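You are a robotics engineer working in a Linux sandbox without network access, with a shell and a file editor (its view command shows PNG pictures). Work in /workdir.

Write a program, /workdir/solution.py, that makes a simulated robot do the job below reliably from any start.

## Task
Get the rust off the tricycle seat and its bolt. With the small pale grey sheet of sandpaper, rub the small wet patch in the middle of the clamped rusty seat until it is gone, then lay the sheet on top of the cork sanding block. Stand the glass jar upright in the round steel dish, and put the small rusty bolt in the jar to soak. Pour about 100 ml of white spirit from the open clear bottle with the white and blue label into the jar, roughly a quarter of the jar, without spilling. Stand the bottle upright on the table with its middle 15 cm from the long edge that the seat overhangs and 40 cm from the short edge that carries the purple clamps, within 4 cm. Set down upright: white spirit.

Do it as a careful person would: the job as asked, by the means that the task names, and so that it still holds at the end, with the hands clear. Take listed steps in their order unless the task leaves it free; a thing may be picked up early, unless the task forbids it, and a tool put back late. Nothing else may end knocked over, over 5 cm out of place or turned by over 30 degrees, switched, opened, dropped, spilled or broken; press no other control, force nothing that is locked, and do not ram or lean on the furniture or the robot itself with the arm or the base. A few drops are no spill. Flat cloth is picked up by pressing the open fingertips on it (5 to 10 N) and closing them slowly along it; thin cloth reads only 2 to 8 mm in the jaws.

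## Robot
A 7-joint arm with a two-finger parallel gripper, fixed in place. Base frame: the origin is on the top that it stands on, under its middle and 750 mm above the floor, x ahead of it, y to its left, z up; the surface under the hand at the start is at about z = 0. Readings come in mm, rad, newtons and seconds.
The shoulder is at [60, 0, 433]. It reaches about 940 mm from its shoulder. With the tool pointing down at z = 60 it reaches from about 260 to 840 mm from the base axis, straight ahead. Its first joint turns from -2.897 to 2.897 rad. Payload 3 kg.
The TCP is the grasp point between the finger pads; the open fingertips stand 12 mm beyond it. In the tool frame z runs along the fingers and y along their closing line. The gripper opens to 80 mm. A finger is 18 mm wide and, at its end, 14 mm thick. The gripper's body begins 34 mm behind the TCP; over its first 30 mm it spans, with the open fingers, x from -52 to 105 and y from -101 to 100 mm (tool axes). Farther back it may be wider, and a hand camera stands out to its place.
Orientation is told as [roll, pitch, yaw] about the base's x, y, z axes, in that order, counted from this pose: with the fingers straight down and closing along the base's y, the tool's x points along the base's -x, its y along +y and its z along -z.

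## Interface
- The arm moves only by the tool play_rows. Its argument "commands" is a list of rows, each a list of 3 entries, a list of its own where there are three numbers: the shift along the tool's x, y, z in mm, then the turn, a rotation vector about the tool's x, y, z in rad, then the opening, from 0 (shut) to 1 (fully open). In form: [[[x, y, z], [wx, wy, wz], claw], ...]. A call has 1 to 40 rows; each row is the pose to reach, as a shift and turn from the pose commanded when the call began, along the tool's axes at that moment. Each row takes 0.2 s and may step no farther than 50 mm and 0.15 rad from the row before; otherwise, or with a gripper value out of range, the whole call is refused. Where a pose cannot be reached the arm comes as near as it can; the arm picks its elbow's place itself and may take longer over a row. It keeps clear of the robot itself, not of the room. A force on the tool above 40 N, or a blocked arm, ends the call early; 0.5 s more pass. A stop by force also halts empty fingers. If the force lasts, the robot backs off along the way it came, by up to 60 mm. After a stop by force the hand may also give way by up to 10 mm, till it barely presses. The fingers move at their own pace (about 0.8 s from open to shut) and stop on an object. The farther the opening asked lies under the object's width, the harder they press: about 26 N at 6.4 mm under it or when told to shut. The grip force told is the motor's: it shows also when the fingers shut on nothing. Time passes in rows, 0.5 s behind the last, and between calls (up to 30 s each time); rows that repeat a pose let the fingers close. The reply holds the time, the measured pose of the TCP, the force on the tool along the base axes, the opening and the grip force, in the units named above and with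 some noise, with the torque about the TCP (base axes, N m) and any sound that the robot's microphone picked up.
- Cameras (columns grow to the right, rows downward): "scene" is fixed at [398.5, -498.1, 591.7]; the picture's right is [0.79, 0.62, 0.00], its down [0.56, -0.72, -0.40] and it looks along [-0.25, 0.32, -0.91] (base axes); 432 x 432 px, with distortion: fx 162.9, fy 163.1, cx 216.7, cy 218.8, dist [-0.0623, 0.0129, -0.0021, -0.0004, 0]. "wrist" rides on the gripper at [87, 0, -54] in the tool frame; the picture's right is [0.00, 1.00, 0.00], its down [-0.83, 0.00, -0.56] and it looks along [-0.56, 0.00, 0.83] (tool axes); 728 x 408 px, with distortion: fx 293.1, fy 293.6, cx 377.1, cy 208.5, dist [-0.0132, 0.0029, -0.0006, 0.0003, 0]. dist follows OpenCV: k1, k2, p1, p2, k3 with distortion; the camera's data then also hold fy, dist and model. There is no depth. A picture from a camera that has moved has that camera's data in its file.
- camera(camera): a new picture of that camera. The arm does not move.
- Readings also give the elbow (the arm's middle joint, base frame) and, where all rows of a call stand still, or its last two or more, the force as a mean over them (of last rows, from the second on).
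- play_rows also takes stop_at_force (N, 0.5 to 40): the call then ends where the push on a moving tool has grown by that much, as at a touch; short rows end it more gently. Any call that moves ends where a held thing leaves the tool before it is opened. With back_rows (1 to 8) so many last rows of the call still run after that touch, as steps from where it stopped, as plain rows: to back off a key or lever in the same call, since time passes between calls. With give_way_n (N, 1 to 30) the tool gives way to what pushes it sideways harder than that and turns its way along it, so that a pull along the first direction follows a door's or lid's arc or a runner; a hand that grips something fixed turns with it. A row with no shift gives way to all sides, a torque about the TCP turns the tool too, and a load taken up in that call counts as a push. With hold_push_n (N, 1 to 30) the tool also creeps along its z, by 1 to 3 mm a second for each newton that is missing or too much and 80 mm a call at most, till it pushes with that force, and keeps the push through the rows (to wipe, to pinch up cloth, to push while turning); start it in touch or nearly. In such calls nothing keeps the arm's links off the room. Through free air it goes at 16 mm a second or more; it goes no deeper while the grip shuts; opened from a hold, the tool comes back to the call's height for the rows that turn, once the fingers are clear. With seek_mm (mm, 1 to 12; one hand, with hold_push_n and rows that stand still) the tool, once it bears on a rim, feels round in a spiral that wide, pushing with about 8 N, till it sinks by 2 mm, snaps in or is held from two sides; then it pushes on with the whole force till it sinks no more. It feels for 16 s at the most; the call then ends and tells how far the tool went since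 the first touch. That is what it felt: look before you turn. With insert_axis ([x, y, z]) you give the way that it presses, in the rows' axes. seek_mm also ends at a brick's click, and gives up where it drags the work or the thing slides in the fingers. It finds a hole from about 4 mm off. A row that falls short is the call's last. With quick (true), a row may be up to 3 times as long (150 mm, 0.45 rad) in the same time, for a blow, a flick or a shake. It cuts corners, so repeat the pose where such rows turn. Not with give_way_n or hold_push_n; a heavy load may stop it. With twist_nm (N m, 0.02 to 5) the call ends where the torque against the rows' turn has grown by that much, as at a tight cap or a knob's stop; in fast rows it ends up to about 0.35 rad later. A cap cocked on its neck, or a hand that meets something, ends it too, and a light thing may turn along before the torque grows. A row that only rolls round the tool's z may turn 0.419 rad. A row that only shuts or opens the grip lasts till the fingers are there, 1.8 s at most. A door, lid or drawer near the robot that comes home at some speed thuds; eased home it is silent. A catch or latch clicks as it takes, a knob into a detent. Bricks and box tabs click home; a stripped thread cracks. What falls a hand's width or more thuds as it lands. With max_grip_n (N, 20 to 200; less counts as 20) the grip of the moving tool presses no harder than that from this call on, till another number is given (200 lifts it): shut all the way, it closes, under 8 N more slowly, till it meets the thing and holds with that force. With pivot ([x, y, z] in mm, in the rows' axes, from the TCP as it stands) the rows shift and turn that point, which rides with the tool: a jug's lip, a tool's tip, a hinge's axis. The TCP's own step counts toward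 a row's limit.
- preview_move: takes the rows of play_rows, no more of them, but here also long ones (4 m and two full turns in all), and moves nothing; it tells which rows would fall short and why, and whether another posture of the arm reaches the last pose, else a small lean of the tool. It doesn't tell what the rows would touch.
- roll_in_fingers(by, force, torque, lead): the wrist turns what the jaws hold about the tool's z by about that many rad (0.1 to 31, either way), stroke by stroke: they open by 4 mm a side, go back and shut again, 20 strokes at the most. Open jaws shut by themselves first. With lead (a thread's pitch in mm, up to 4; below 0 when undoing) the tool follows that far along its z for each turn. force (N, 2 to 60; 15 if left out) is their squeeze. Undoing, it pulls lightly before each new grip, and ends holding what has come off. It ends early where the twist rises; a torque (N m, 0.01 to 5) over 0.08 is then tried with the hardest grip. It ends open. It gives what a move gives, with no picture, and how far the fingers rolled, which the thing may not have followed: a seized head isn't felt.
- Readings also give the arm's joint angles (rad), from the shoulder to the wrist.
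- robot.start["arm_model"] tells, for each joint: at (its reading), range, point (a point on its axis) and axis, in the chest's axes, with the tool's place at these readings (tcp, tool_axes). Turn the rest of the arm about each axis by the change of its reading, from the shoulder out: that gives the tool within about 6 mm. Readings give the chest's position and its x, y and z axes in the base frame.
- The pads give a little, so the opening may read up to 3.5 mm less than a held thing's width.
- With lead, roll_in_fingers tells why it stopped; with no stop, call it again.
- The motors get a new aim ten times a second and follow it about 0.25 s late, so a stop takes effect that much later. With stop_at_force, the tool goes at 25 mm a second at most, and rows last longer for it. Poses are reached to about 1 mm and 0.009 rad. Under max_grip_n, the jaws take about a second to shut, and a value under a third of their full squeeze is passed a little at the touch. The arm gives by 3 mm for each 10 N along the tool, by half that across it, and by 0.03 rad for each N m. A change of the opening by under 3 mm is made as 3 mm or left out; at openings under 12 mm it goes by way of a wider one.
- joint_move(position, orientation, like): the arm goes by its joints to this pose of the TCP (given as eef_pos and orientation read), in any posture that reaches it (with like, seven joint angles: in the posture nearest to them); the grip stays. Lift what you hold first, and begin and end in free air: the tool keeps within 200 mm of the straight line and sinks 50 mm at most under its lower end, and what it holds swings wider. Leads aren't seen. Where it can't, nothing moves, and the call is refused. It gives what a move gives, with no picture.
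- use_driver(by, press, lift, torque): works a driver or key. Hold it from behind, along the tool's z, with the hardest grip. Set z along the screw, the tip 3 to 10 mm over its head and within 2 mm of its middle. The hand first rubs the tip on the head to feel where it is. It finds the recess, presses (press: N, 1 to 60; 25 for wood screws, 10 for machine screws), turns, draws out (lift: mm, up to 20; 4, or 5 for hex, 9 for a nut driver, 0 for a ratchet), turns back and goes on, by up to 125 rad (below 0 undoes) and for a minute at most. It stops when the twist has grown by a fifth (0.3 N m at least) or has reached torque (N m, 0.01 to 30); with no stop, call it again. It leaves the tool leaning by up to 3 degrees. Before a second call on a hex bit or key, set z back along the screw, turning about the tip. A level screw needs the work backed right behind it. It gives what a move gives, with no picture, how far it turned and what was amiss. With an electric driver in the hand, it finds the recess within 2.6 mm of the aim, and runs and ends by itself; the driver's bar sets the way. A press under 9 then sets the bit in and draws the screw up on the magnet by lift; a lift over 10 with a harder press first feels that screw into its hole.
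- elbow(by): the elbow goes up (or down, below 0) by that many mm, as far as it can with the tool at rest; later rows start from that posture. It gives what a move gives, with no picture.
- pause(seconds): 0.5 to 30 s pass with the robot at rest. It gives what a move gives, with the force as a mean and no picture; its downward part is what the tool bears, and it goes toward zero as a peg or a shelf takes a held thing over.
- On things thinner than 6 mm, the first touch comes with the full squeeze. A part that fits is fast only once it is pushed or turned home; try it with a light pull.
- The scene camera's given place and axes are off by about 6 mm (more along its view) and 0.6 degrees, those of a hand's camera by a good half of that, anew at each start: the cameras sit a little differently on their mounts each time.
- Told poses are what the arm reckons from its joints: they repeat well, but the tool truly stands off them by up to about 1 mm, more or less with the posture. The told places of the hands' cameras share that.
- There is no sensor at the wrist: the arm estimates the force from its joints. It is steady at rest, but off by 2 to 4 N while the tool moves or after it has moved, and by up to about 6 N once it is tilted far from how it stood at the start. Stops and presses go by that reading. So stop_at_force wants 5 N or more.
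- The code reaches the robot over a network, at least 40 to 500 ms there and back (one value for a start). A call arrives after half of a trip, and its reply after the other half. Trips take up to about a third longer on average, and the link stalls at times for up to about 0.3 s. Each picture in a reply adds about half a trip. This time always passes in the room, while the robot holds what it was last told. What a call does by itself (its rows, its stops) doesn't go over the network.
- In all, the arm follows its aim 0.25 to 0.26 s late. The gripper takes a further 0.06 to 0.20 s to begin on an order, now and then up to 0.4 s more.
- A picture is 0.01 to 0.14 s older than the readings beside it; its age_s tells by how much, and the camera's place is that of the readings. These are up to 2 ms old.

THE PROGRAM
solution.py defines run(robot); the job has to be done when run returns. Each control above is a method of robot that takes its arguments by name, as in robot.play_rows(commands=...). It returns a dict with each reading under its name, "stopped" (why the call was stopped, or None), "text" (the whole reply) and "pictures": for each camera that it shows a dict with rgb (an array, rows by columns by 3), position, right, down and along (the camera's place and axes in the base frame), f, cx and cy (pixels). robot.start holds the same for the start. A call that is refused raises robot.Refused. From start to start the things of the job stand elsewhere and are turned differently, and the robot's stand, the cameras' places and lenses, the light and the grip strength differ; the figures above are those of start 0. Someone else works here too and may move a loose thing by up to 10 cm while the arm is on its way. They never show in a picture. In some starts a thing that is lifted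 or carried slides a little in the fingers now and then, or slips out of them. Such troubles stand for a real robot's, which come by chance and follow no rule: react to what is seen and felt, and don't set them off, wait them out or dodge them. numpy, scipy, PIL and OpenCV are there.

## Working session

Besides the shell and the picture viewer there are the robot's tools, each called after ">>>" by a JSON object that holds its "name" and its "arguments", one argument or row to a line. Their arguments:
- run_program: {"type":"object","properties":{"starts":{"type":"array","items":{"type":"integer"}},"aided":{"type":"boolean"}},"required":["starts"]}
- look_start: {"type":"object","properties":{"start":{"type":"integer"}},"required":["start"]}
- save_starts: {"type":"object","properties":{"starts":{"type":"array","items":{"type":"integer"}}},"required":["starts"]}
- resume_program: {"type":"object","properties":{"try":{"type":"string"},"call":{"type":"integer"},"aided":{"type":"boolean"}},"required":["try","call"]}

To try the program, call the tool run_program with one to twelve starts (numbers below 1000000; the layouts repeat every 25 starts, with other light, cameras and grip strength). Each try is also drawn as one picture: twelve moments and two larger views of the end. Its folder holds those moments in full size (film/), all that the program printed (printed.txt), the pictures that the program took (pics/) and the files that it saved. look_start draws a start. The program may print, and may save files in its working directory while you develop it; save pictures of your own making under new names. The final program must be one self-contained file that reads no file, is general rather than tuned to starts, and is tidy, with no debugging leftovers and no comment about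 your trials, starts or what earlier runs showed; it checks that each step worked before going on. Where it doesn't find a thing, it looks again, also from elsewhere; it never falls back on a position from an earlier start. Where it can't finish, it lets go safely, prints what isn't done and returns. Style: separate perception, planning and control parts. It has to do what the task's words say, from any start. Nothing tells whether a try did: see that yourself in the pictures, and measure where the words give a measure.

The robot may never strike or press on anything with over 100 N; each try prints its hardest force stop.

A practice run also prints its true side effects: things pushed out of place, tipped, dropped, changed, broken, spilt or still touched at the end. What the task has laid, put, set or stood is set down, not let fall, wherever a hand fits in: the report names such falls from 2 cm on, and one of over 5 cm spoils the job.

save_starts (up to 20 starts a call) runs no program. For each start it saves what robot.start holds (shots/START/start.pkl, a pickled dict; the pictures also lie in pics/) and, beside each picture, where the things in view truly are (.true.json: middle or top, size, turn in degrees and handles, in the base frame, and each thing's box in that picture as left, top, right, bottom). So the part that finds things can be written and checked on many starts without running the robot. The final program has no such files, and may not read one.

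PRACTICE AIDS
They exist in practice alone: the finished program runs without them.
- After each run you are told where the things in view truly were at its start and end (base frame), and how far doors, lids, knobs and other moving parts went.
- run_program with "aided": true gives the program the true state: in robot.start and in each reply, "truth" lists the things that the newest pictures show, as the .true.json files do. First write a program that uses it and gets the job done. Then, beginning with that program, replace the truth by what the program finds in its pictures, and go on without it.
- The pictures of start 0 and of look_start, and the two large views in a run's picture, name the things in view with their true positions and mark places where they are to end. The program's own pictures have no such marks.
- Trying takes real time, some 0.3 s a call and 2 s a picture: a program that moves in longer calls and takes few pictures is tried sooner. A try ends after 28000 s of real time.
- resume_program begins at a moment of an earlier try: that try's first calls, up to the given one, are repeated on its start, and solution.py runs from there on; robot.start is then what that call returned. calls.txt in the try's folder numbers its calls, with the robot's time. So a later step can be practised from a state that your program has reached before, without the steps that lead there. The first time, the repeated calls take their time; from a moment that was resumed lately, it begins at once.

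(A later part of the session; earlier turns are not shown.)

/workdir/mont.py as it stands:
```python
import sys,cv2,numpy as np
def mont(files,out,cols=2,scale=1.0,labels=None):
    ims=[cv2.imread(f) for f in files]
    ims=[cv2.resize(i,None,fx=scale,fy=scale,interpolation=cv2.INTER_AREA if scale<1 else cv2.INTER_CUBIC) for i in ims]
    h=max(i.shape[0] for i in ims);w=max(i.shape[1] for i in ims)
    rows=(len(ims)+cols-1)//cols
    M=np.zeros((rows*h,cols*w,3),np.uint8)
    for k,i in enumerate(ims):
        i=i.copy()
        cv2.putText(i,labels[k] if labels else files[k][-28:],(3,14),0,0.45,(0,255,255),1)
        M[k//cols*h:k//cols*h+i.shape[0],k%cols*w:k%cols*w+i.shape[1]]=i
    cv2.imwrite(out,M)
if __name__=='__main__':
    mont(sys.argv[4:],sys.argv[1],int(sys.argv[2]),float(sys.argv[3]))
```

View /workdir/v/a.png

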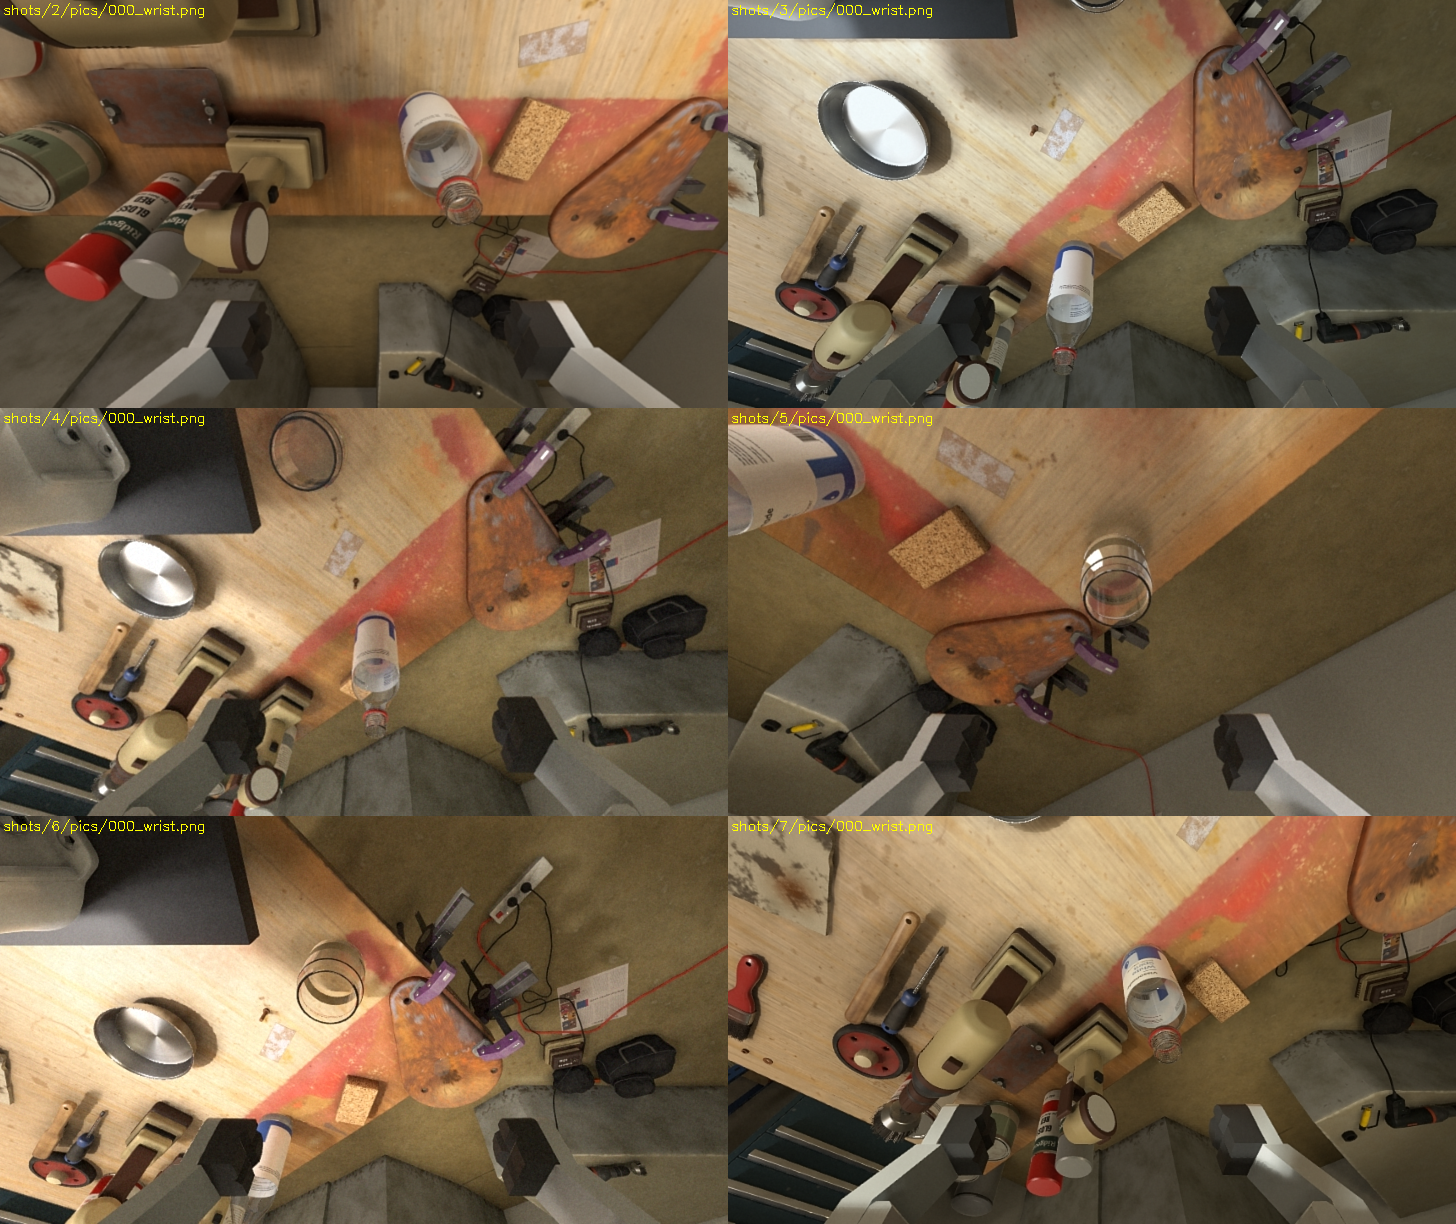

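View /workdir/v/b.png

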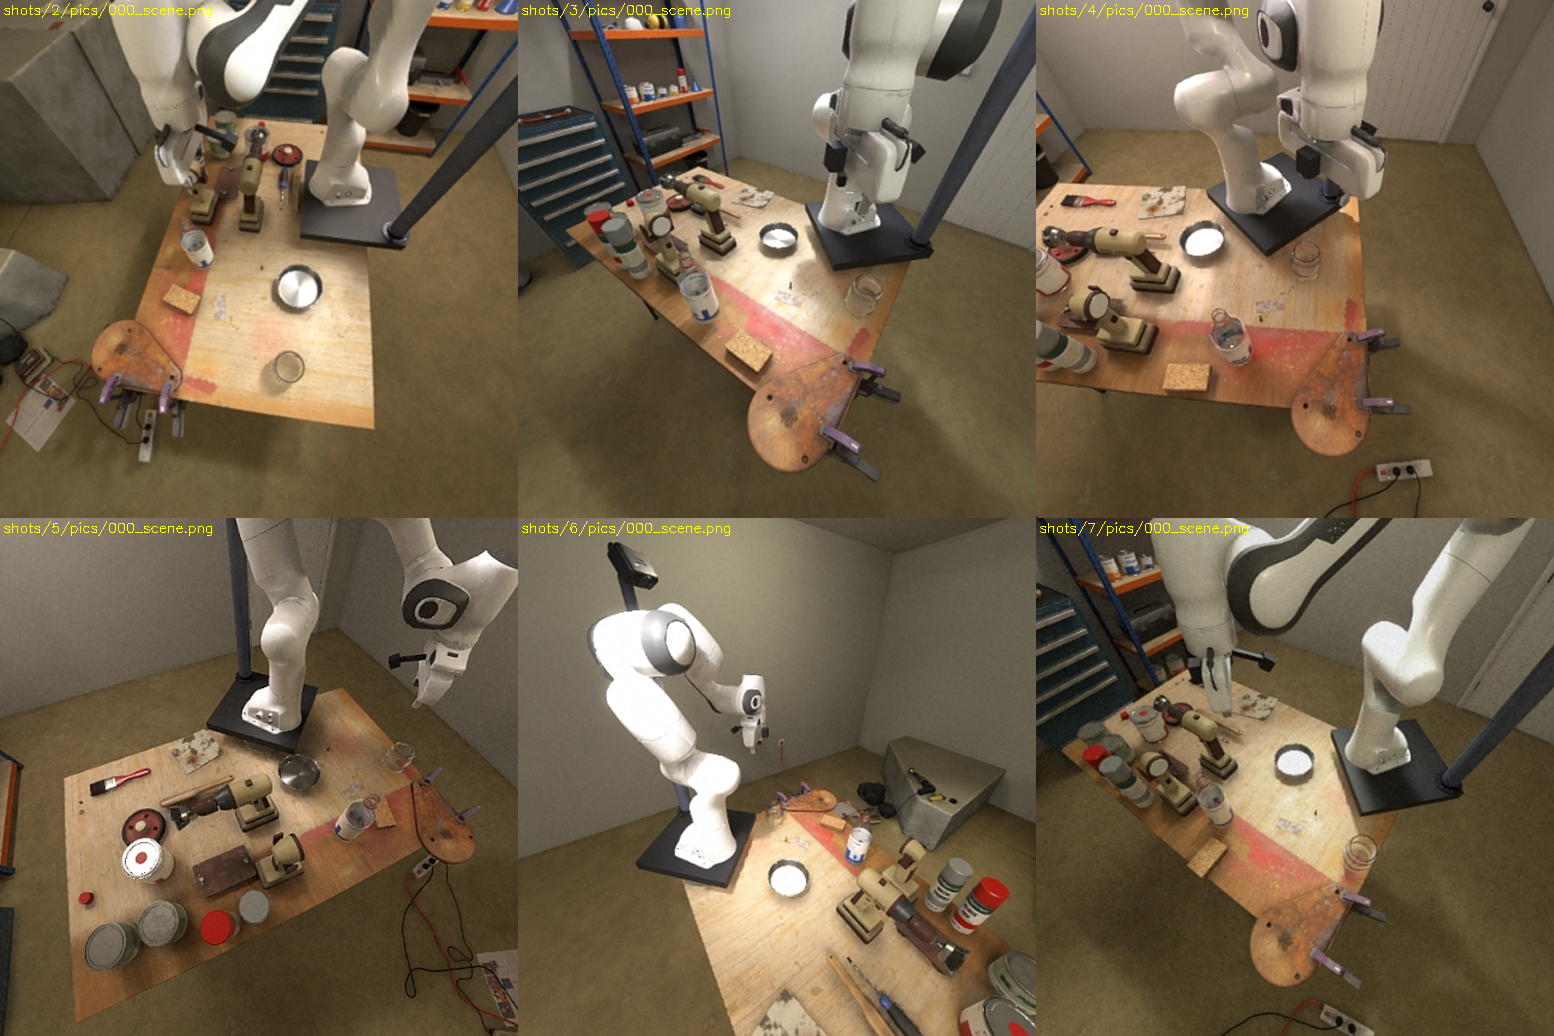

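```bash
cd /workdir; cat > tab2.py <<'E'
import json,pickle,numpy as np
def truth(s):
    th={}
    for c in ('scene','wrist'):
        for t in json.load(open(f'shots/{s}/pics/000_{c}.true.json'))['things']:
            th.setdefault(t['name'],t)
    return th
def frame(th):
    c=np.array(th['sandpaper']['own_corners'])[:,:2]
    e=c[1]-c[0]+c[2]-c[3]
    a=np.degrees(np.arctan2(e[1],e[0]))
    yaw=np.round((a-13)/45)*45
    r=np.radians(yaw);R=np.array([[np.cos(r),-np.sin(r)],[np.sin(r),np.cos(r)]])
    o=np.array(th['sandpaper']['centre'][:2])+R@np.array([440,0])
    return o,R,yaw,a
if __name__=='__main__':
  allth={}
  for s in range(30):
    d=pickle.load(open(f'shots/{s}/start.pkl','rb'))
    th=truth(s)
    o,R,yaw,a=frame(th)
    f=lambda p:np.round(R.T@(np.array(p[:2])-o)).astype(int).tolist()
    print(s,'yaw',yaw,round(a-yaw),'base',f([0,0]),'tbl',f(th['work table']['top']) if 'work table' in th else None,*[f"{n.split()[-1]} {f(th[n]['centre'])}{int((th[n]['yaw']-yaw)%360)}" for n in ('sanding block','glass jar','steel parts dish','rusty bolt','white spirit bottle') if n in th])
    for n,t in th.items():
        if 'centre' in t and n not in ('sanding block','glass jar','steel parts dish','rusty bolt','white spirit bottle'): allth.setdefault(n,[]).append((f(t['centre'])+[t['centre'][2]],t.get('size'),(t.get('yaw',yaw)-yaw)%360,t.get('foot_top_z')))
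  for n,l in allth.items(): print(n,len(l),l[0],np.ptp([x[0] for x in l],axis=0))
E
python3 tab2.py
```

```text
0 yaw -135.0 13 base [-320, -380] tbl [1, -1] block [-443, 140]18 jar [-666, -257]124 dish [-258, -98]167 bottle [-284, 175]258
1 yaw -135.0 13 base [-170, -380] tbl None block [-450, 106]240 jar [-534, -221]324 dish [-318, -176]87 bolt [-335, 61]17 bottle [-324, 141]300
2 yaw -90.0 13 base [30, -380] tbl [0, 0] block [-435, 124]74 jar [-591, -232]173 dish [-343, -248]21 bottle [-282, 92]122
3 yaw -45.0 13 base [-470, -380] tbl [0, 0] block [-450, 206]0 jar [-630, -105]341 dish [-260, -202]245 bolt [-420, -38]249 bottle [-270, 186]57
4 yaw -45.0 13 base [-370, -380] tbl [0, 0] block [-260, 225]5 jar [-535, -131]159 dish [-189, -209]257 bolt [-420, 49]42 bottle [-374, 144]84
5 yaw -135.0 13 base [-270, -380] tbl [1, 1] block [-463, 115]254 jar [-643, -29]218 dish [-278, -131]190 bottle [-320, 116]261
6 yaw -45.0 13 base [-570, -380] tbl [0, 0] block [-442, 192]29 jar [-627, -21]217 dish [-317, -158]2 bolt [-485, -51]194 bottle [-253, 127]18
7 yaw -45.0 13 base [-570, -380] tbl [0, 0] block [-300, 225]91 jar [-668, -28]244 dish [-311, -218]12 bottle [-240, 100]0
8 yaw -90.0 13 base [-170, -380] tbl [0, 0] block [-457, 149]60 jar [-490, -217]115 dish [-316, -169]351 bolt [-430, 58]178 bottle [-338, -22]335
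9 yaw -135.0 13 base [-220, -380] tbl [0, 0] block [-464, 95]82 jar [-649, -250]350 dish [-297, -110]4 bolt [-456, -66]195 bottle [-243, 76]284
10 yaw -90.0 13 base [-570, -380] tbl [0, 0] block [-428, 206]66 jar [-570, -26]123 dish [-315, -211]189 bolt [-488, 81]188 bottle [-236, 6]181
11 yaw -135.0 13 base [-220, -380] tbl None block [-433, 180]176 jar [-543, -111]8 dish [-314, -147]86 bolt [-333, -23]68 bottle [-205, 191]359
12 yaw -90.0 13 base [-370, -380] tbl [0, 0] block [-426, 90]103 jar [-645, -273]297 dish [-167, -212]8 bolt [-399, -118]27 bottle [-207, 118]275
13 yaw -135.0 13 base [-170, -380] tbl None block [-419, 222]94 jar [-603, -185]113 dish [-411, -243]184 bolt [-500, -135]32 bottle [-267, 228]257
14 yaw -135.0 13 base [-270, -380] tbl None block [-444, 211]265 jar [-596, -308]140 dish [-267, -144]351 bolt [-440, -54]350 bottle [-288, 81]261
15 yaw -90.0 13 base [-70, -380] tbl [0, 0] block [-443, 120]59 jar [-351, -227]190 dish [-266, -61]11 bottle [-294, 160]308
16 yaw -90.0 13 base [-170, -380] tbl [0, 0] block [-446, 203]148 jar [-652, -187]320 dish [-453, -190]284 bolt [-484, 58]181 bottle [-282, 199]337
17 yaw -135.0 13 base [-320, -380] tbl [0, 0] block [-453, 140]252 jar [-535, -91]305 dish [-269, -123]11 bolt [-380, 42]13 bottle [-279, 131]314
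18 yaw -90.0 13 base [-170, -380] tbl None block [-429, 228]337 jar [-600, -113]98 dish [-339, -193]184 bolt [-378, -57]258 bottle [-280, 153]353
19 yaw -90.0 13 base [-170, -380] tbl [0, 0] block [-429, 121]281 jar [-470, -274]281 dish [-273, -68]129 bottle [-243, 130]289
20 yaw -135.0 13 base [-270, -380] tbl [1, 1] block [-418, 105]97 jar [-646, -223]98 dish [-306, -147]340 bolt [-478, -119]354 bottle [-253, 221]172
21 yaw -45.0 13 base [-570, -380] tbl [0, 0] block [-443, 122]182 jar [-428, -95]261 dish [-198, -246]163 bottle [-215, 182]216
22 yaw -90.0 13 base [-170, -380] tbl [0, 0] block [-461, 218]110 jar [-591, -246]84 dish [-420, -183]88 bottle [-242, 211]119
23 yaw -135.0 13 base [-270, -380] tbl [1, 1] block [-409, 180]272 jar [-516, -108]355 dish [-316, -140]95 bolt [-496, -15]8 bottle [-229, 35]271
24 yaw -180.0 13 base [-220, -380] tbl [0, 0] block [-424, 124]276 jar [-670, -288]48 dish [-270, -31]355 bottle [-278, 154]98
25 yaw -135.0 13 base [-320, -380] tbl [0, 0] block [-443, 140]18 jar [-666, -257]124 dish [-258, -98]167 bottle [-284, 175]258
26 yaw -135.0 13 base [-170, -380] tbl None block [-450, 106]240 jar [-534, -221]324 dish [-318, -176]87 bolt [-335, 61]17 bottle [-324, 141]300
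27 yaw -90.0 13 base [30, -380] tbl None block [-435, 124]74 jar [-591, -232]173 dish [-343, -248]21 bottle [-282, 92]122
28 yaw -45.0 13 base [-470, -380] tbl [0, 0] block [-450, 206]0 jar [-630, -105]341 dish [-260, -202]245 bolt [-420, -38]249 bottle [-270, 186]57
29 yaw -45.0 13 base [-370, -380] tbl [0, 0] block [-260, 225]5 jar [-535, -131]159 dish [-189, -209]257 bolt [-420, 49]42 bottle [-374, 144]84
sandpaper 30 ([-440, 0, 1.0], None, np.float64(0.0), None) [0. 0. 0.]
lamp head 19 ([-79, 135, 218.0], None, np.float64(0.0), None) [1. 1. 0.]
lamp button 12 ([-96, 136, 145.0], None, np.float64(0.0), None) [0. 0. 0.]
cordless drill 17 ([-52, -50, 146.0], [159.0, 68.0, 180.0], np.float64(0.0), [56.0, 236.0]) [1. 2. 0.]
work lamp 17 ([-72, 135, 142.0], [104.0, 84.0, 172.0], np.float64(178.0), [56.0, 228.0]) [0. 2. 0.]
grey primer can cap 14 ([35, 208, 186.0], [64.0, 64.0, 49.0], np.float64(10.0), [161.0, 210.0]) [1. 1. 0.]
red paint can cap 3 ([121, 211, 186.0], [64.0, 64.0, 49.0], np.float64(345.0), [161.0, 210.0]) [1. 1. 0.]
battery pack 14 ([-72, 135, 28.0], [132.0, 81.0, 56.0], np.float64(178.0), [0.0, 56.0]) [  8. 186.   0.]
grey primer spray can 5 ([35, 208, 90.0], [66.0, 66.0, 180.0], np.float64(10.0), [0.0, 180.0]) [1. 1. 0.]
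cordless drill gear slider 10 ([-62, -50, 238.0], None, np.float64(0.0), None) [0. 1. 0.]
cordless drill wire brush 7 ([93, -50, 202.0], None, np.float64(0.0), None) [1. 1. 0.]
side bar clamp 4 ([-715, 87, -112.0], [80.0, 24.0, 344.0], np.float64(13.0), [-284.0, 60.0]) [1. 1. 0.]
side clamp release lever 3 ([-753, 78, -40.0], None, np.float64(0.0), None) [0. 1. 0.]
tricycle seat 6 ([-619, 214, 8.0], [189.0, 300.0, 16.0], np.float64(0.0), [0.0, 16.0]) [1. 0. 0.]
red paint spray can 1 ([120, 212, 90.0], [66.0, 66.0, 180.0], np.float64(345.0), [0.0, 180.0]) [0. 0. 0.]
wing nut 1 ([12, 75, 28.0], [15.0, 33.0, 17.0], np.float64(0.0), [19.0, 36.0]) [0. 0. 0.]
side clamp jaw 1 ([-748, 78, -72.0], None, np.float64(0.0), None) [0. 0. 0.]
```

```bash
cd /workdir
cat > geo.py <<'E'
import numpy as np,cv2,json,pickle
def load(png):
    c=json.load(open(png[:-4]+'.json'))
    c={k:(np.array(v,float) if isinstance(v,list) else v) for k,v in c.items()}
    c['rgb']=cv2.imread(png)[:,:,::-1].copy()
    return c
def project(c,P):
    P=np.asarray(P,float);d=P-c['position']
    z=d@c['along'];zz=np.where(z>1,z,np.nan);x=d@c['right']/zz;y=d@c['down']/zz
    k1,k2,p1,p2,k3=c['dist'];r2=x*x+y*y
    g=1+k1*r2+k2*r2**2+k3*r2**3
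    xd=x*g+2*p1*x*y+p2*(r2+2*x*x);yd=y*g+p1*(r2+2*y*y)+2*p2*x*y
    return np.stack([c['f']*xd+c['cx'],c['fy']*yd+c['cy']],-1)
def ortho(c,o,R,xr,yr,z=0,res=1.0):
    X,Y=np.meshgrid(np.arange(xr[0],xr[1],res),np.arange(yr[1],yr[0],-res))
    P=np.stack([X,Y],-1)@R.T+o
    P=np.concatenate([P,np.full(X.shape+(1,),z)],-1)
    uv=np.nan_to_num(project(c,P),nan=-10).astype(np.float32)
    return cv2.remap(c['rgb'],uv[...,0],uv[...,1],cv2.INTER_CUBIC)
E
python3 - <<'E'
from geo import *
from tab2 import *
ims=[]
for s,cam in ((3,'wrist'),(6,'wrist'),(2,'scene'),(4,'scene')):
    th=truth(s);o,R,yaw,a=frame(th)
    c=load(f'shots/{s}/pics/000_{cam}.png')
    im=ortho(c,o,R,(-850,250),(-550,400),0,1.5)
    for x in range(-800,250,100):
        cv2.putText(im,str(x),(int((x+850)/1.5)-10,12),0,0.35,(255,255,0),1)
        for y in range(-500,400,100):
            cv2.circle(im,(int((x+850)/1.5),int((400-y)/1.5)),1,(0,255,255),-1)
            cv2.putText(im,str(y),(0,int((400-y)/1.5)),0,0.35,(255,255,0),1)
    ims.append(im)
cv2.imwrite('v/a.png',np.vstack([np.hstack(ims[:2]),np.hstack(ims[2:])])[:,:,::-1])
E
```

```text
(no output)
```

View /workdir/v/a.png

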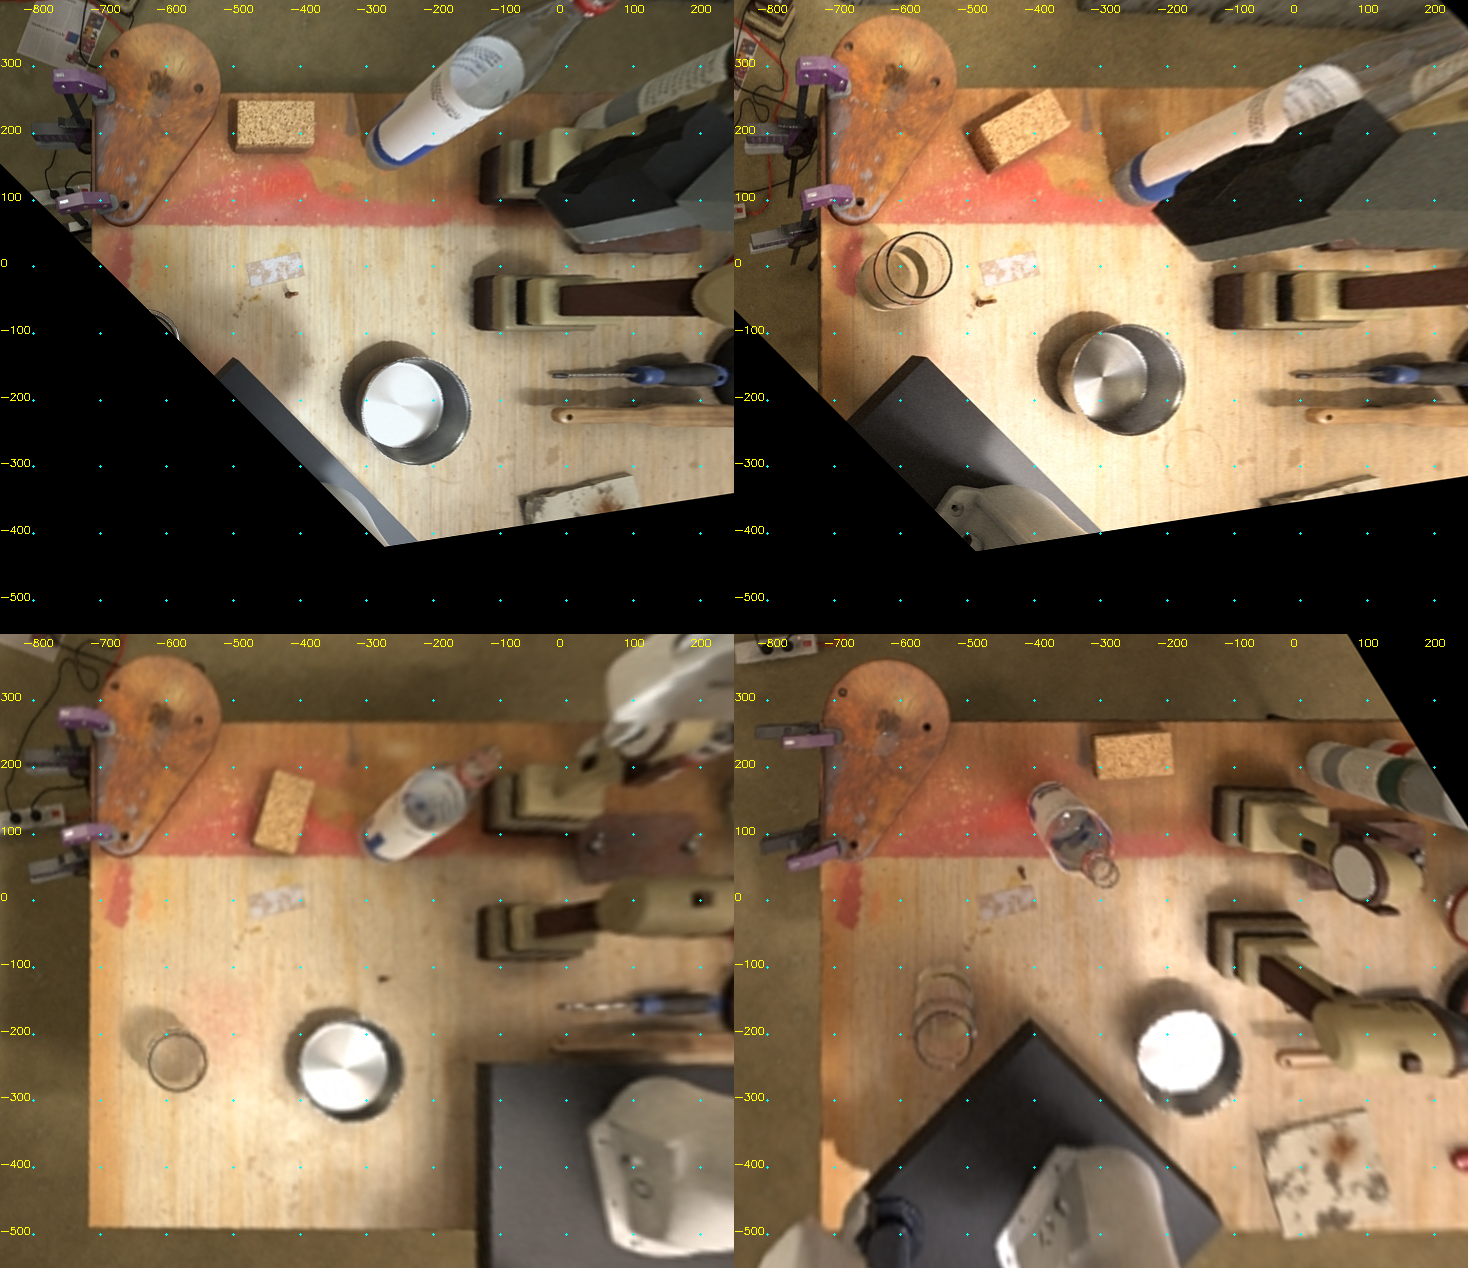

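```bash
cd /workdir
cat > solution.py <<'E'
import numpy as np, time, os, sys
from scipy.spatial.transform import Rotation as Rot
R0=np.diag([-1.,1,-1])
def pose(r): return np.array(r['eef_pos']),Rot.from_euler('xyz',r['orientation']).as_matrix()@R0
def down(yaw,tilt=0): return Rot.from_euler('z',yaw).as_matrix()@Rot.from_euler('y',tilt).as_matrix()@R0
def run(robot):
    print(os.getcwd(),os.listdir('.'),os.path.exists('/workdir/geo.py'),[a for a in dir(robot) if a[0]!='_'])
    st={'p':pose(robot.start)[0],'R':pose(robot.start)[1]}
    print(type(robot.start['truth']),str(robot.start['truth'])[:300])
    def go(p,R,claw=1):
        dp=st['R'].T@(p-st['p']);w=Rot.from_matrix(st['R'].T@R).as_rotvec()
        n=int(max(np.linalg.norm(dp)/40,np.linalg.norm(w)/0.12))+1
        t=time.time()
        r=robot.play_rows(commands=[[(dp*k/n).tolist(),(w*k/n).tolist(),claw] for k in range(1,n+1)])
        st['p'],st['R']=p,R
        pm,Rm=pose(r)
        print(time.time()-t,'err',pm-p,Rot.from_matrix(R.T@Rm).as_rotvec(),list(r.keys()),list(r['pictures']))
        print(r['text'])
        return r
    o=np.array([601.,-63,0]);yaw=np.radians(-45);B=Rot.from_euler('z',yaw).as_matrix()
    W=lambda *p:o+B@np.array(p,float)
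    def look(target,dist,az,el):
        # camera looks at target, heading az (base), el below horizontal
        tilt=-(np.pi/2-el)+np.radians(34.2)
        R=down(az,tilt)
        along=R@np.array([-0.5627,0,0.8266])
        p=target-along*dist-R@np.array([87,0,-54])
        go(p,R)
        r=robot.camera(camera='wrist');print(list(r.keys()),list(r['pictures']))
    d=np.radians
    look(W(-450,0,0),520,d(45),d(80))
    look(W(-610,250,16),260,d(60),d(80))
    look(W(-610,250,16),180,d(60),d(60))
    look(W(-430,-10,0),200,d(45),d(70))
    look(W(-420,-38,10),160,d(45),d(56))
    look(W(-630,-105,50),260,d(80),d(60))
    look(W(-450,0,0),500,d(30),d(70))
    look(W(-270,186,120),330,d(-10),d(35))
    look(W(-260,-202,20),330,d(-10),d(70))
    robot.camera(camera='scene')
E
```

```text
(no output)
```

>>> {"name": "run_program", "arguments": {
  "starts": [3],
  "aided": true
}}

```text
start 3: the program ran to its end; ended at 31 s after 19 calls; force stops 0; side effects: none; picture: runs/004_start3/film.png
truly, at the start (base frame, mm): sandpaper middle [290.0, 248.0, 1.0], its own corners [[244.0, 254.0, 0.0], [315.0, 209.0, 0.0], [336.0, 241.0, 0.0], [264.0, 286.0, 0.0]], 100% lying open; sanding block middle [429.0, 401.0, 15.0], turned -45.0 degrees; glass jar middle [81.0, 308.0, 50.0], turned -64.0 degrees; steel parts dish middle [275.0, -22.0, 21.0], turned -160.0 degrees; rusty bolt middle [277.0, 207.0, 15.0], turned -156.0 degrees; white spirit bottle middle [542.0, 259.0, 122.0], turned 12.0 degrees; work table top [601.0, -63.0, 0.0], turned -45.0 degrees
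truly, at the end (base frame, mm): sandpaper middle [290.0, 248.0, 1.0], its own corners [[244.0, 254.0, 0.0], [315.0, 209.0, 0.0], [336.0, 241.0, 0.0], [264.0, 286.0, 0.0]], 100% lying open; sanding block middle [429.0, 401.0, 15.0], turned -45.0 degrees; glass jar middle [81.0, 308.0, 50.0], turned -64.0 degrees; steel parts dish middle [275.0, -22.0, 21.0], turned -160.0 degrees; rusty bolt middle [277.0, 207.0, 15.0], turned -156.0 degrees; white spirit bottle middle [542.0, 259.0, 122.0], turned 12.0 degrees; work table top [601.0, -63.0, 0.0], turned -45.0 degrees; battery pack middle [509.0, -42.0, 28.0], turned -45.0 degrees; cordless drill middle [529.0, -62.0, 146.0], turned -45.0 degrees; lamp button middle [629.0, 101.0, 145.0], slid to -0.0 (shut 0.0, open 4.0); work lamp middle [646.0, 83.0, 142.0], turned 133.0 degrees; battery pack middle [646.0, 83.0, 28.0], turned 133.0 degrees; lamp head middle [641.0, 88.0, 218.0], turned to 0.0 degrees (shut -30.0, open 30.0); side bar clamp middle [157.0, 503.0, -112.0], turned -32.0 degrees; tricycle seat middle [314.0, 526.0, 8.0], turned -45.0 degrees; side clamp release lever middle [124.0, 524.0, -40.0], turned to -0.0 degrees (shut 0.0, open 12.0)
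truly, parts that move: cordless drill gear slider slides from 0 (shut) to 14 (open) mm: 0 at the start, 0 to 0 on the way, 0 at the end; corner clamp release lever turns from 0 (shut) to 12 (open) degrees: -0 at the start, -0 to -0 on the way, -0 at the end; corner clamp jaw slides from 0 (shut) to 195 (open) mm: 45.6 at the start, 45.6 to 45.6 on the way, 45.6 at the end; side clamp release lever turns from 0 (shut) to 12 (open) degrees: -0 at the start, -0 to -0 on the way, -0 at the end; corner clamp trigger turns from 0 (shut) to 17 (open) degrees: -0 at the start, -0 to -0 on the way, -0 at the end; side clamp jaw slides from 0 (shut) to 195 (open) mm: 45.6 at the start, 45.6 to 45.6 on the way, 45.6 at the end; side clamp trigger turns from 0 (shut) to 17 (open) degrees: -0 at the start, -0 to -0 on the way, -0 at the end; lamp button slides from 0 (shut) to 4 (open) mm: -0 at the start, -0 to -0 on the way, -0 at the end
_pos', 'orientation', 'force', 'moment', 'gripper_width', 'grip_force', 'joint angles', 'elbow', 'out of reach, approached as far as the arm can', "joints allow a turn about the tool's z of", 'chest position', 'chest axes', 'truth', 'pictures'] []
clock: 21.6
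eef_pos: [88.3, 254.6, 236.8]
orientation: [0.009, 0.079, 1.288]
force: [0.3, -1.0, 0.1]
moment: [-0.1, -0.02, -0.15]
gripper_width: 80.0
grip_force: 0.1
joint angles: [0.375, 0.197, 1.161, 2.588, 2.854, -0.567, -2.642]
elbow: [120.1, 104.9, 737.0]
out of reach, approached as far as the arm can: row 2 (row 2: joint 5, 6 at its end (1 is at the shoulder); short by 29.0 mm and 0.122 rad)
joints allow a turn about the tool's z of: [4.712, -1.047]
chest position: [0.1, 0.1, 433.2]
chest axes: [[1.0, 0.0, 0.0], [0.0, 1.0, 0.0], [0.0, 0.0, 1.0]]
['stopped', 'text', 'taken', 'truth', 'pictures'] ['wrist']
1.6280601024627686 err [-211.63645769  164.34806534 -125.6734306 ] [-0.41033352 -0.07185991 -0.65678859] ['stopped', 'text', 'clock', 'eef_pos', 'orientation', 'force', 'moment', 'gripper_width', 'grip_force', 'joint angles', 'elbow', "joints allow a turn about the tool's z of", 'chest position', 'chest axes', 'truth', 'pictures'] []
clock: 25.4
eef_pos: [162.6, 453.3, 163.8]
orientation: [0.124, -0.48, 0.536]
force: [-0.6, -2.2, -0.6]
moment: [0.1, -0.21, 0.05]
gripper_width: 80.0
grip_force: 0.0
joint angles: [1.543, 0.48, 0.126, 2.534, 1.121, -0.471, -0.072]
elbow: [55.9, 219.0, 676.0]
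joints allow a turn about the tool's z of: [2.269, -5.76]
chest position: [0.1, 0.1, 433.2]
chest axes: [[1.0, 0.0, 0.0], [0.0, 1.0, 0.0], [0.0, 0.0, 1.0]]
['stopped', 'text', 'taken', 'truth', 'pictures'] ['wrist']
1.6041371822357178 err [  39.25281374  159.09325104 -172.20294598] [ 0.03350232 -0.07226726 -0.77340973] ['stopped', 'text', 'clock', 'eef_pos', 'orientation', 'force', 'moment', 'gripper_width', 'grip_force', 'joint angles', 'elbow', "joints allow a turn about the tool's z of", 'chest position', 'chest axes', 'truth', 'pictures'] []
clock: 29.1
eef_pos: [272.2, 144.4, 84.1]
orientation: [0.117, 0.124, 0.607]
force: [-0.2, -1.1, -0.5]
moment: [-0.03, 0.05, -0.07]
gripper_width: 80.0
grip_force: 0.1
joint angles: [0.234, 0.41, 0.232, 2.962, -0.061, -0.079, -0.086]
elbow: [250.0, 65.2, 691.1]
joints allow a turn about the tool's z of: [3.142, -4.538]
chest position: [0.1, 0.1, 433.2]
chest axes: [[1.0, -0.0001, 0.0], [0.0001, 1.0, 0.0], [0.0, 0.0, 1.0]]
['stopped', 'text', 'taken', 'truth', 'pictures'] ['wrist']
```

```bash
cd /workdir; ls runs/004_start3 runs/004_start3/*/; head -c 2600 runs/004_start3/printed.txt; cat runs/004_start3/calls.txt | cut -c1-150 | head; python3 mont.py v/a.png 2 1 $(ls runs/004_start3/pics/*wrist.png | sed -n 2,7p)
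```

```text
runs/004_start3:
calls.txt
film
film.png
pics
printed.txt
solution.py

runs/004_start3/film/:
00_0s.png
01_6s.png
02_6s.png
03_12s.png
04_12s.png
05_19s.png
06_19s.png
07_25s.png
08_25s.png
09_30s.png
10_30s.png
11_31s.png

runs/004_start3/pics/:
000_scene.json
000_scene.png
000_wrist.json
000_wrist.png
002_wrist.json
002_wrist.png
005_wrist.json
005_wrist.png
007_wrist.json
007_wrist.png
010_wrist.json
010_wrist.png
012_wrist.json
012_wrist.png
015_wrist.json
015_wrist.png
017_wrist.json
017_wrist.png
020_wrist.json
020_wrist.png
022_wrist.json
022_wrist.png
023_scene.json
023_scene.png
/workdir/runs/004_start3 ['.link', 'solution.py', 'printed.txt', 'pics'] True ['Refused', 'start']
<class 'list'> [{'name': 'sandpaper', 'centre': [290.0, 248.0, 1.0], 'corners': [[336.0, 241.0, 0.0], [264.0, 286.0, 0.0], [244.0, 254.0, 0.0], [315.0, 209.0, 0.0]], 'top_z': 1.0, 'own_corners': [[244.0, 254.0, 0.0], [315.0, 209.0, 0.0], [336.0, 241.0, 0.0], [264.0, 286.0, 0.0]], 'lies_open': 1.0}, {'name': 'sandi
1.3207242488861084 err [ 0.26728481 -0.22881826 -0.28574295] [-0.00434437 -0.00136602 -0.00146494] ['stopped', 'text', 'clock', 'eef_pos', 'orientation', 'force', 'moment', 'gripper_width', 'grip_force', 'joint angles', 'elbow', "joints allow a turn about the tool's z of", 'chest position', 'chest axes', 'truth', 'pictures'] []
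clock: 2.5
eef_pos: [259.4, 231.3, 426.8]
orientation: [0.005, 0.421, 0.787]
force: [-0.6, -1.6, 1.5]
moment: [0.05, -0.08, -0.07]
gripper_width: 80.0
grip_force: 0.1
joint angles: [1.187, -0.497, -0.312, 2.513, -0.08, 1.524, 0.175]
elbow: [53.0, -86.1, 748.0]
joints allow a turn about the tool's z of: [2.094, -4.887]
chest position: [0.1, 0.1, 433.2]
chest axes: [[1.0, 0.0, 0.0], [0.0, 1.0, 0.0], [0.0, 0.0, 1.0]]
['stopped', 'text', 'taken', 'truth', 'pictures'] ['wrist']
1.725917100906372 err [ 0.42212733 -0.19382909 -0.48397637] [-0.00308095 -0.00036995  0.00017965] ['stopped', 'text', 'clock', 'eef_pos', 'orientation', 'force', 'moment', 'gripper_width', 'grip_force', 'joint angles', 'elbow', "joints allow a turn about the tool's z of", 'chest position', 'chest axes', 'truth', 'pictures'] []
clock: 6.5
eef_pos: [352.8, 555.2, 186.6]
orientation: [0.003, 0.422, 1.047]
force: [0.4, -1.5, 0.6]
moment: [-0.01, -0.12, -0.04]
gripper_width: 80.0
grip_force: 0.2
joint angles: [1.223, 0.812, -0.185, 1.461, 0.152, 1.307, -0.051]
elbow: [170.8, 263.1, 592.0]
joints allow a turn about the tool's z of: [2.443, -4.014]
chest position: [0.1, 0.1, 433.2]
chest axes: [[1.0, 0.0, 0.0], [0.0, 1.0, 0.0], [0.0, 0.0, 1.0]]
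['stopped', 'text', 'taken', 'truth', 'pictures'] ['wrist']
1.0077953338623047 err [0.41120742 0.61494482 1.22027445] [-0.0043005  -0.00331219  0.00418017] ['stopped', 'text', 'clock', 'eef_pos', 'orientation', 'force', 'moment', 'gripper_width', 'grip_force', 'joint angles', 'elbow', "joints allow a turn about the tool's z of", 'chest position', 'chest axes', 'truth', 'pictures'] []
clock: 9.0
eef_pos: [343.2, 539.4, 112.8]
orientation: [0.004, 0.07, 1.043]
force: [-0.4, -0.7, 1.1]
moment: [-0.01, -0.08, 0.04]
gripper_width: 80.0
grip_force: 0.0
joint angles: [1.267, 0.735, -0.18, 1.885, 0.227, 0.613, -0.105]
elbow: [1541 2.5 s play_rows
2 3.0 s camera
3 6.5 s play_rows
4 7.0 s camera
5 9.0 s play_rows
6 9.6 s camera
7 12.4 s play_rows
8 12.8 s camera
9 14.9 s play_rows
10 15.4 s camera
```

View /workdir/v/a.png

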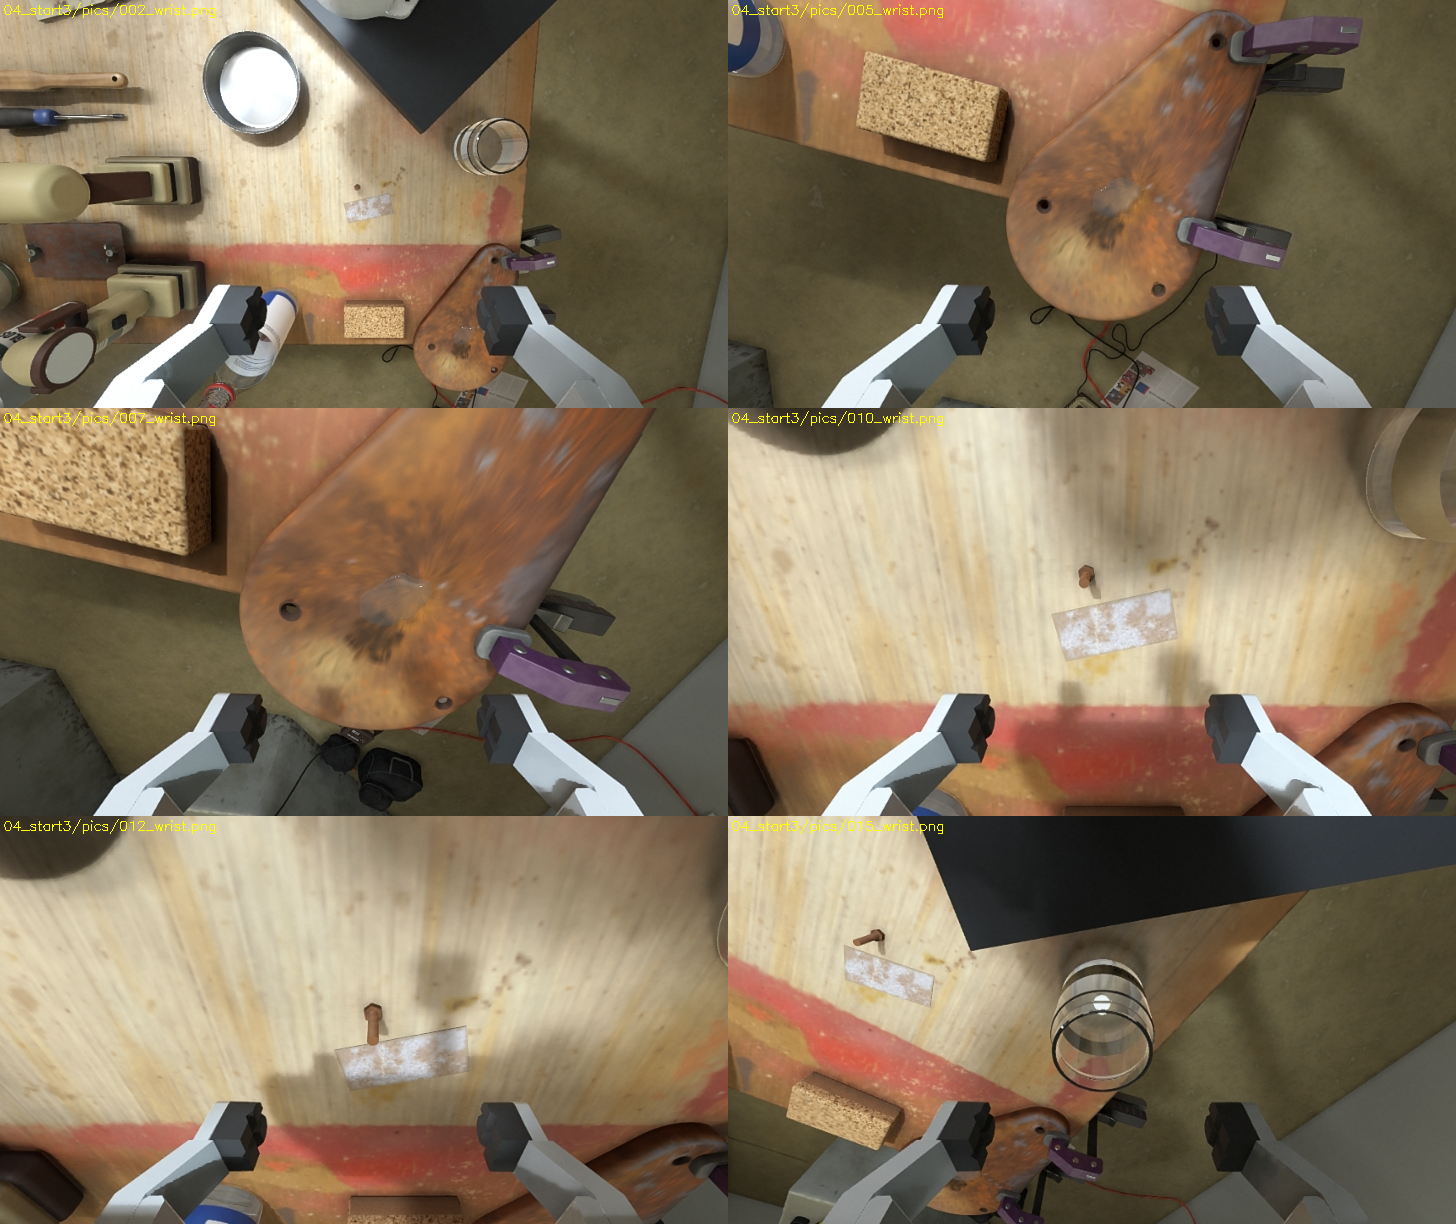

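```bash
cd /workdir; python3 - <<'E'
from geo import *
from tab2 import *
th=truth(3);o,R,yaw,a=frame(th)
ims=[]
for n in ('005','007'):
    c=load(f'runs/004_start3/pics/{n}_wrist.png')
    im=ortho(c,o,R,(-720,-510),(160,370),16,0.3)
    for x in range(-700,-510,20):
        cv2.putText(im,str(x),(int((x+720)/.3)-10,12),0,0.35,(255,255,0),1)
    for y in range(160,370,20):
        cv2.putText(im,str(y),(0,int((370-y)/.3)),0,0.35,(255,255,0),1)
    ims.append(im)
cv2.imwrite('v/a.png',np.hstack(ims)[:,:,::-1])
E
python3 mont.py v/b.png 2 1 $(ls runs/004_start3/pics/*.png | tail -4)
```

```text
(no output)
```

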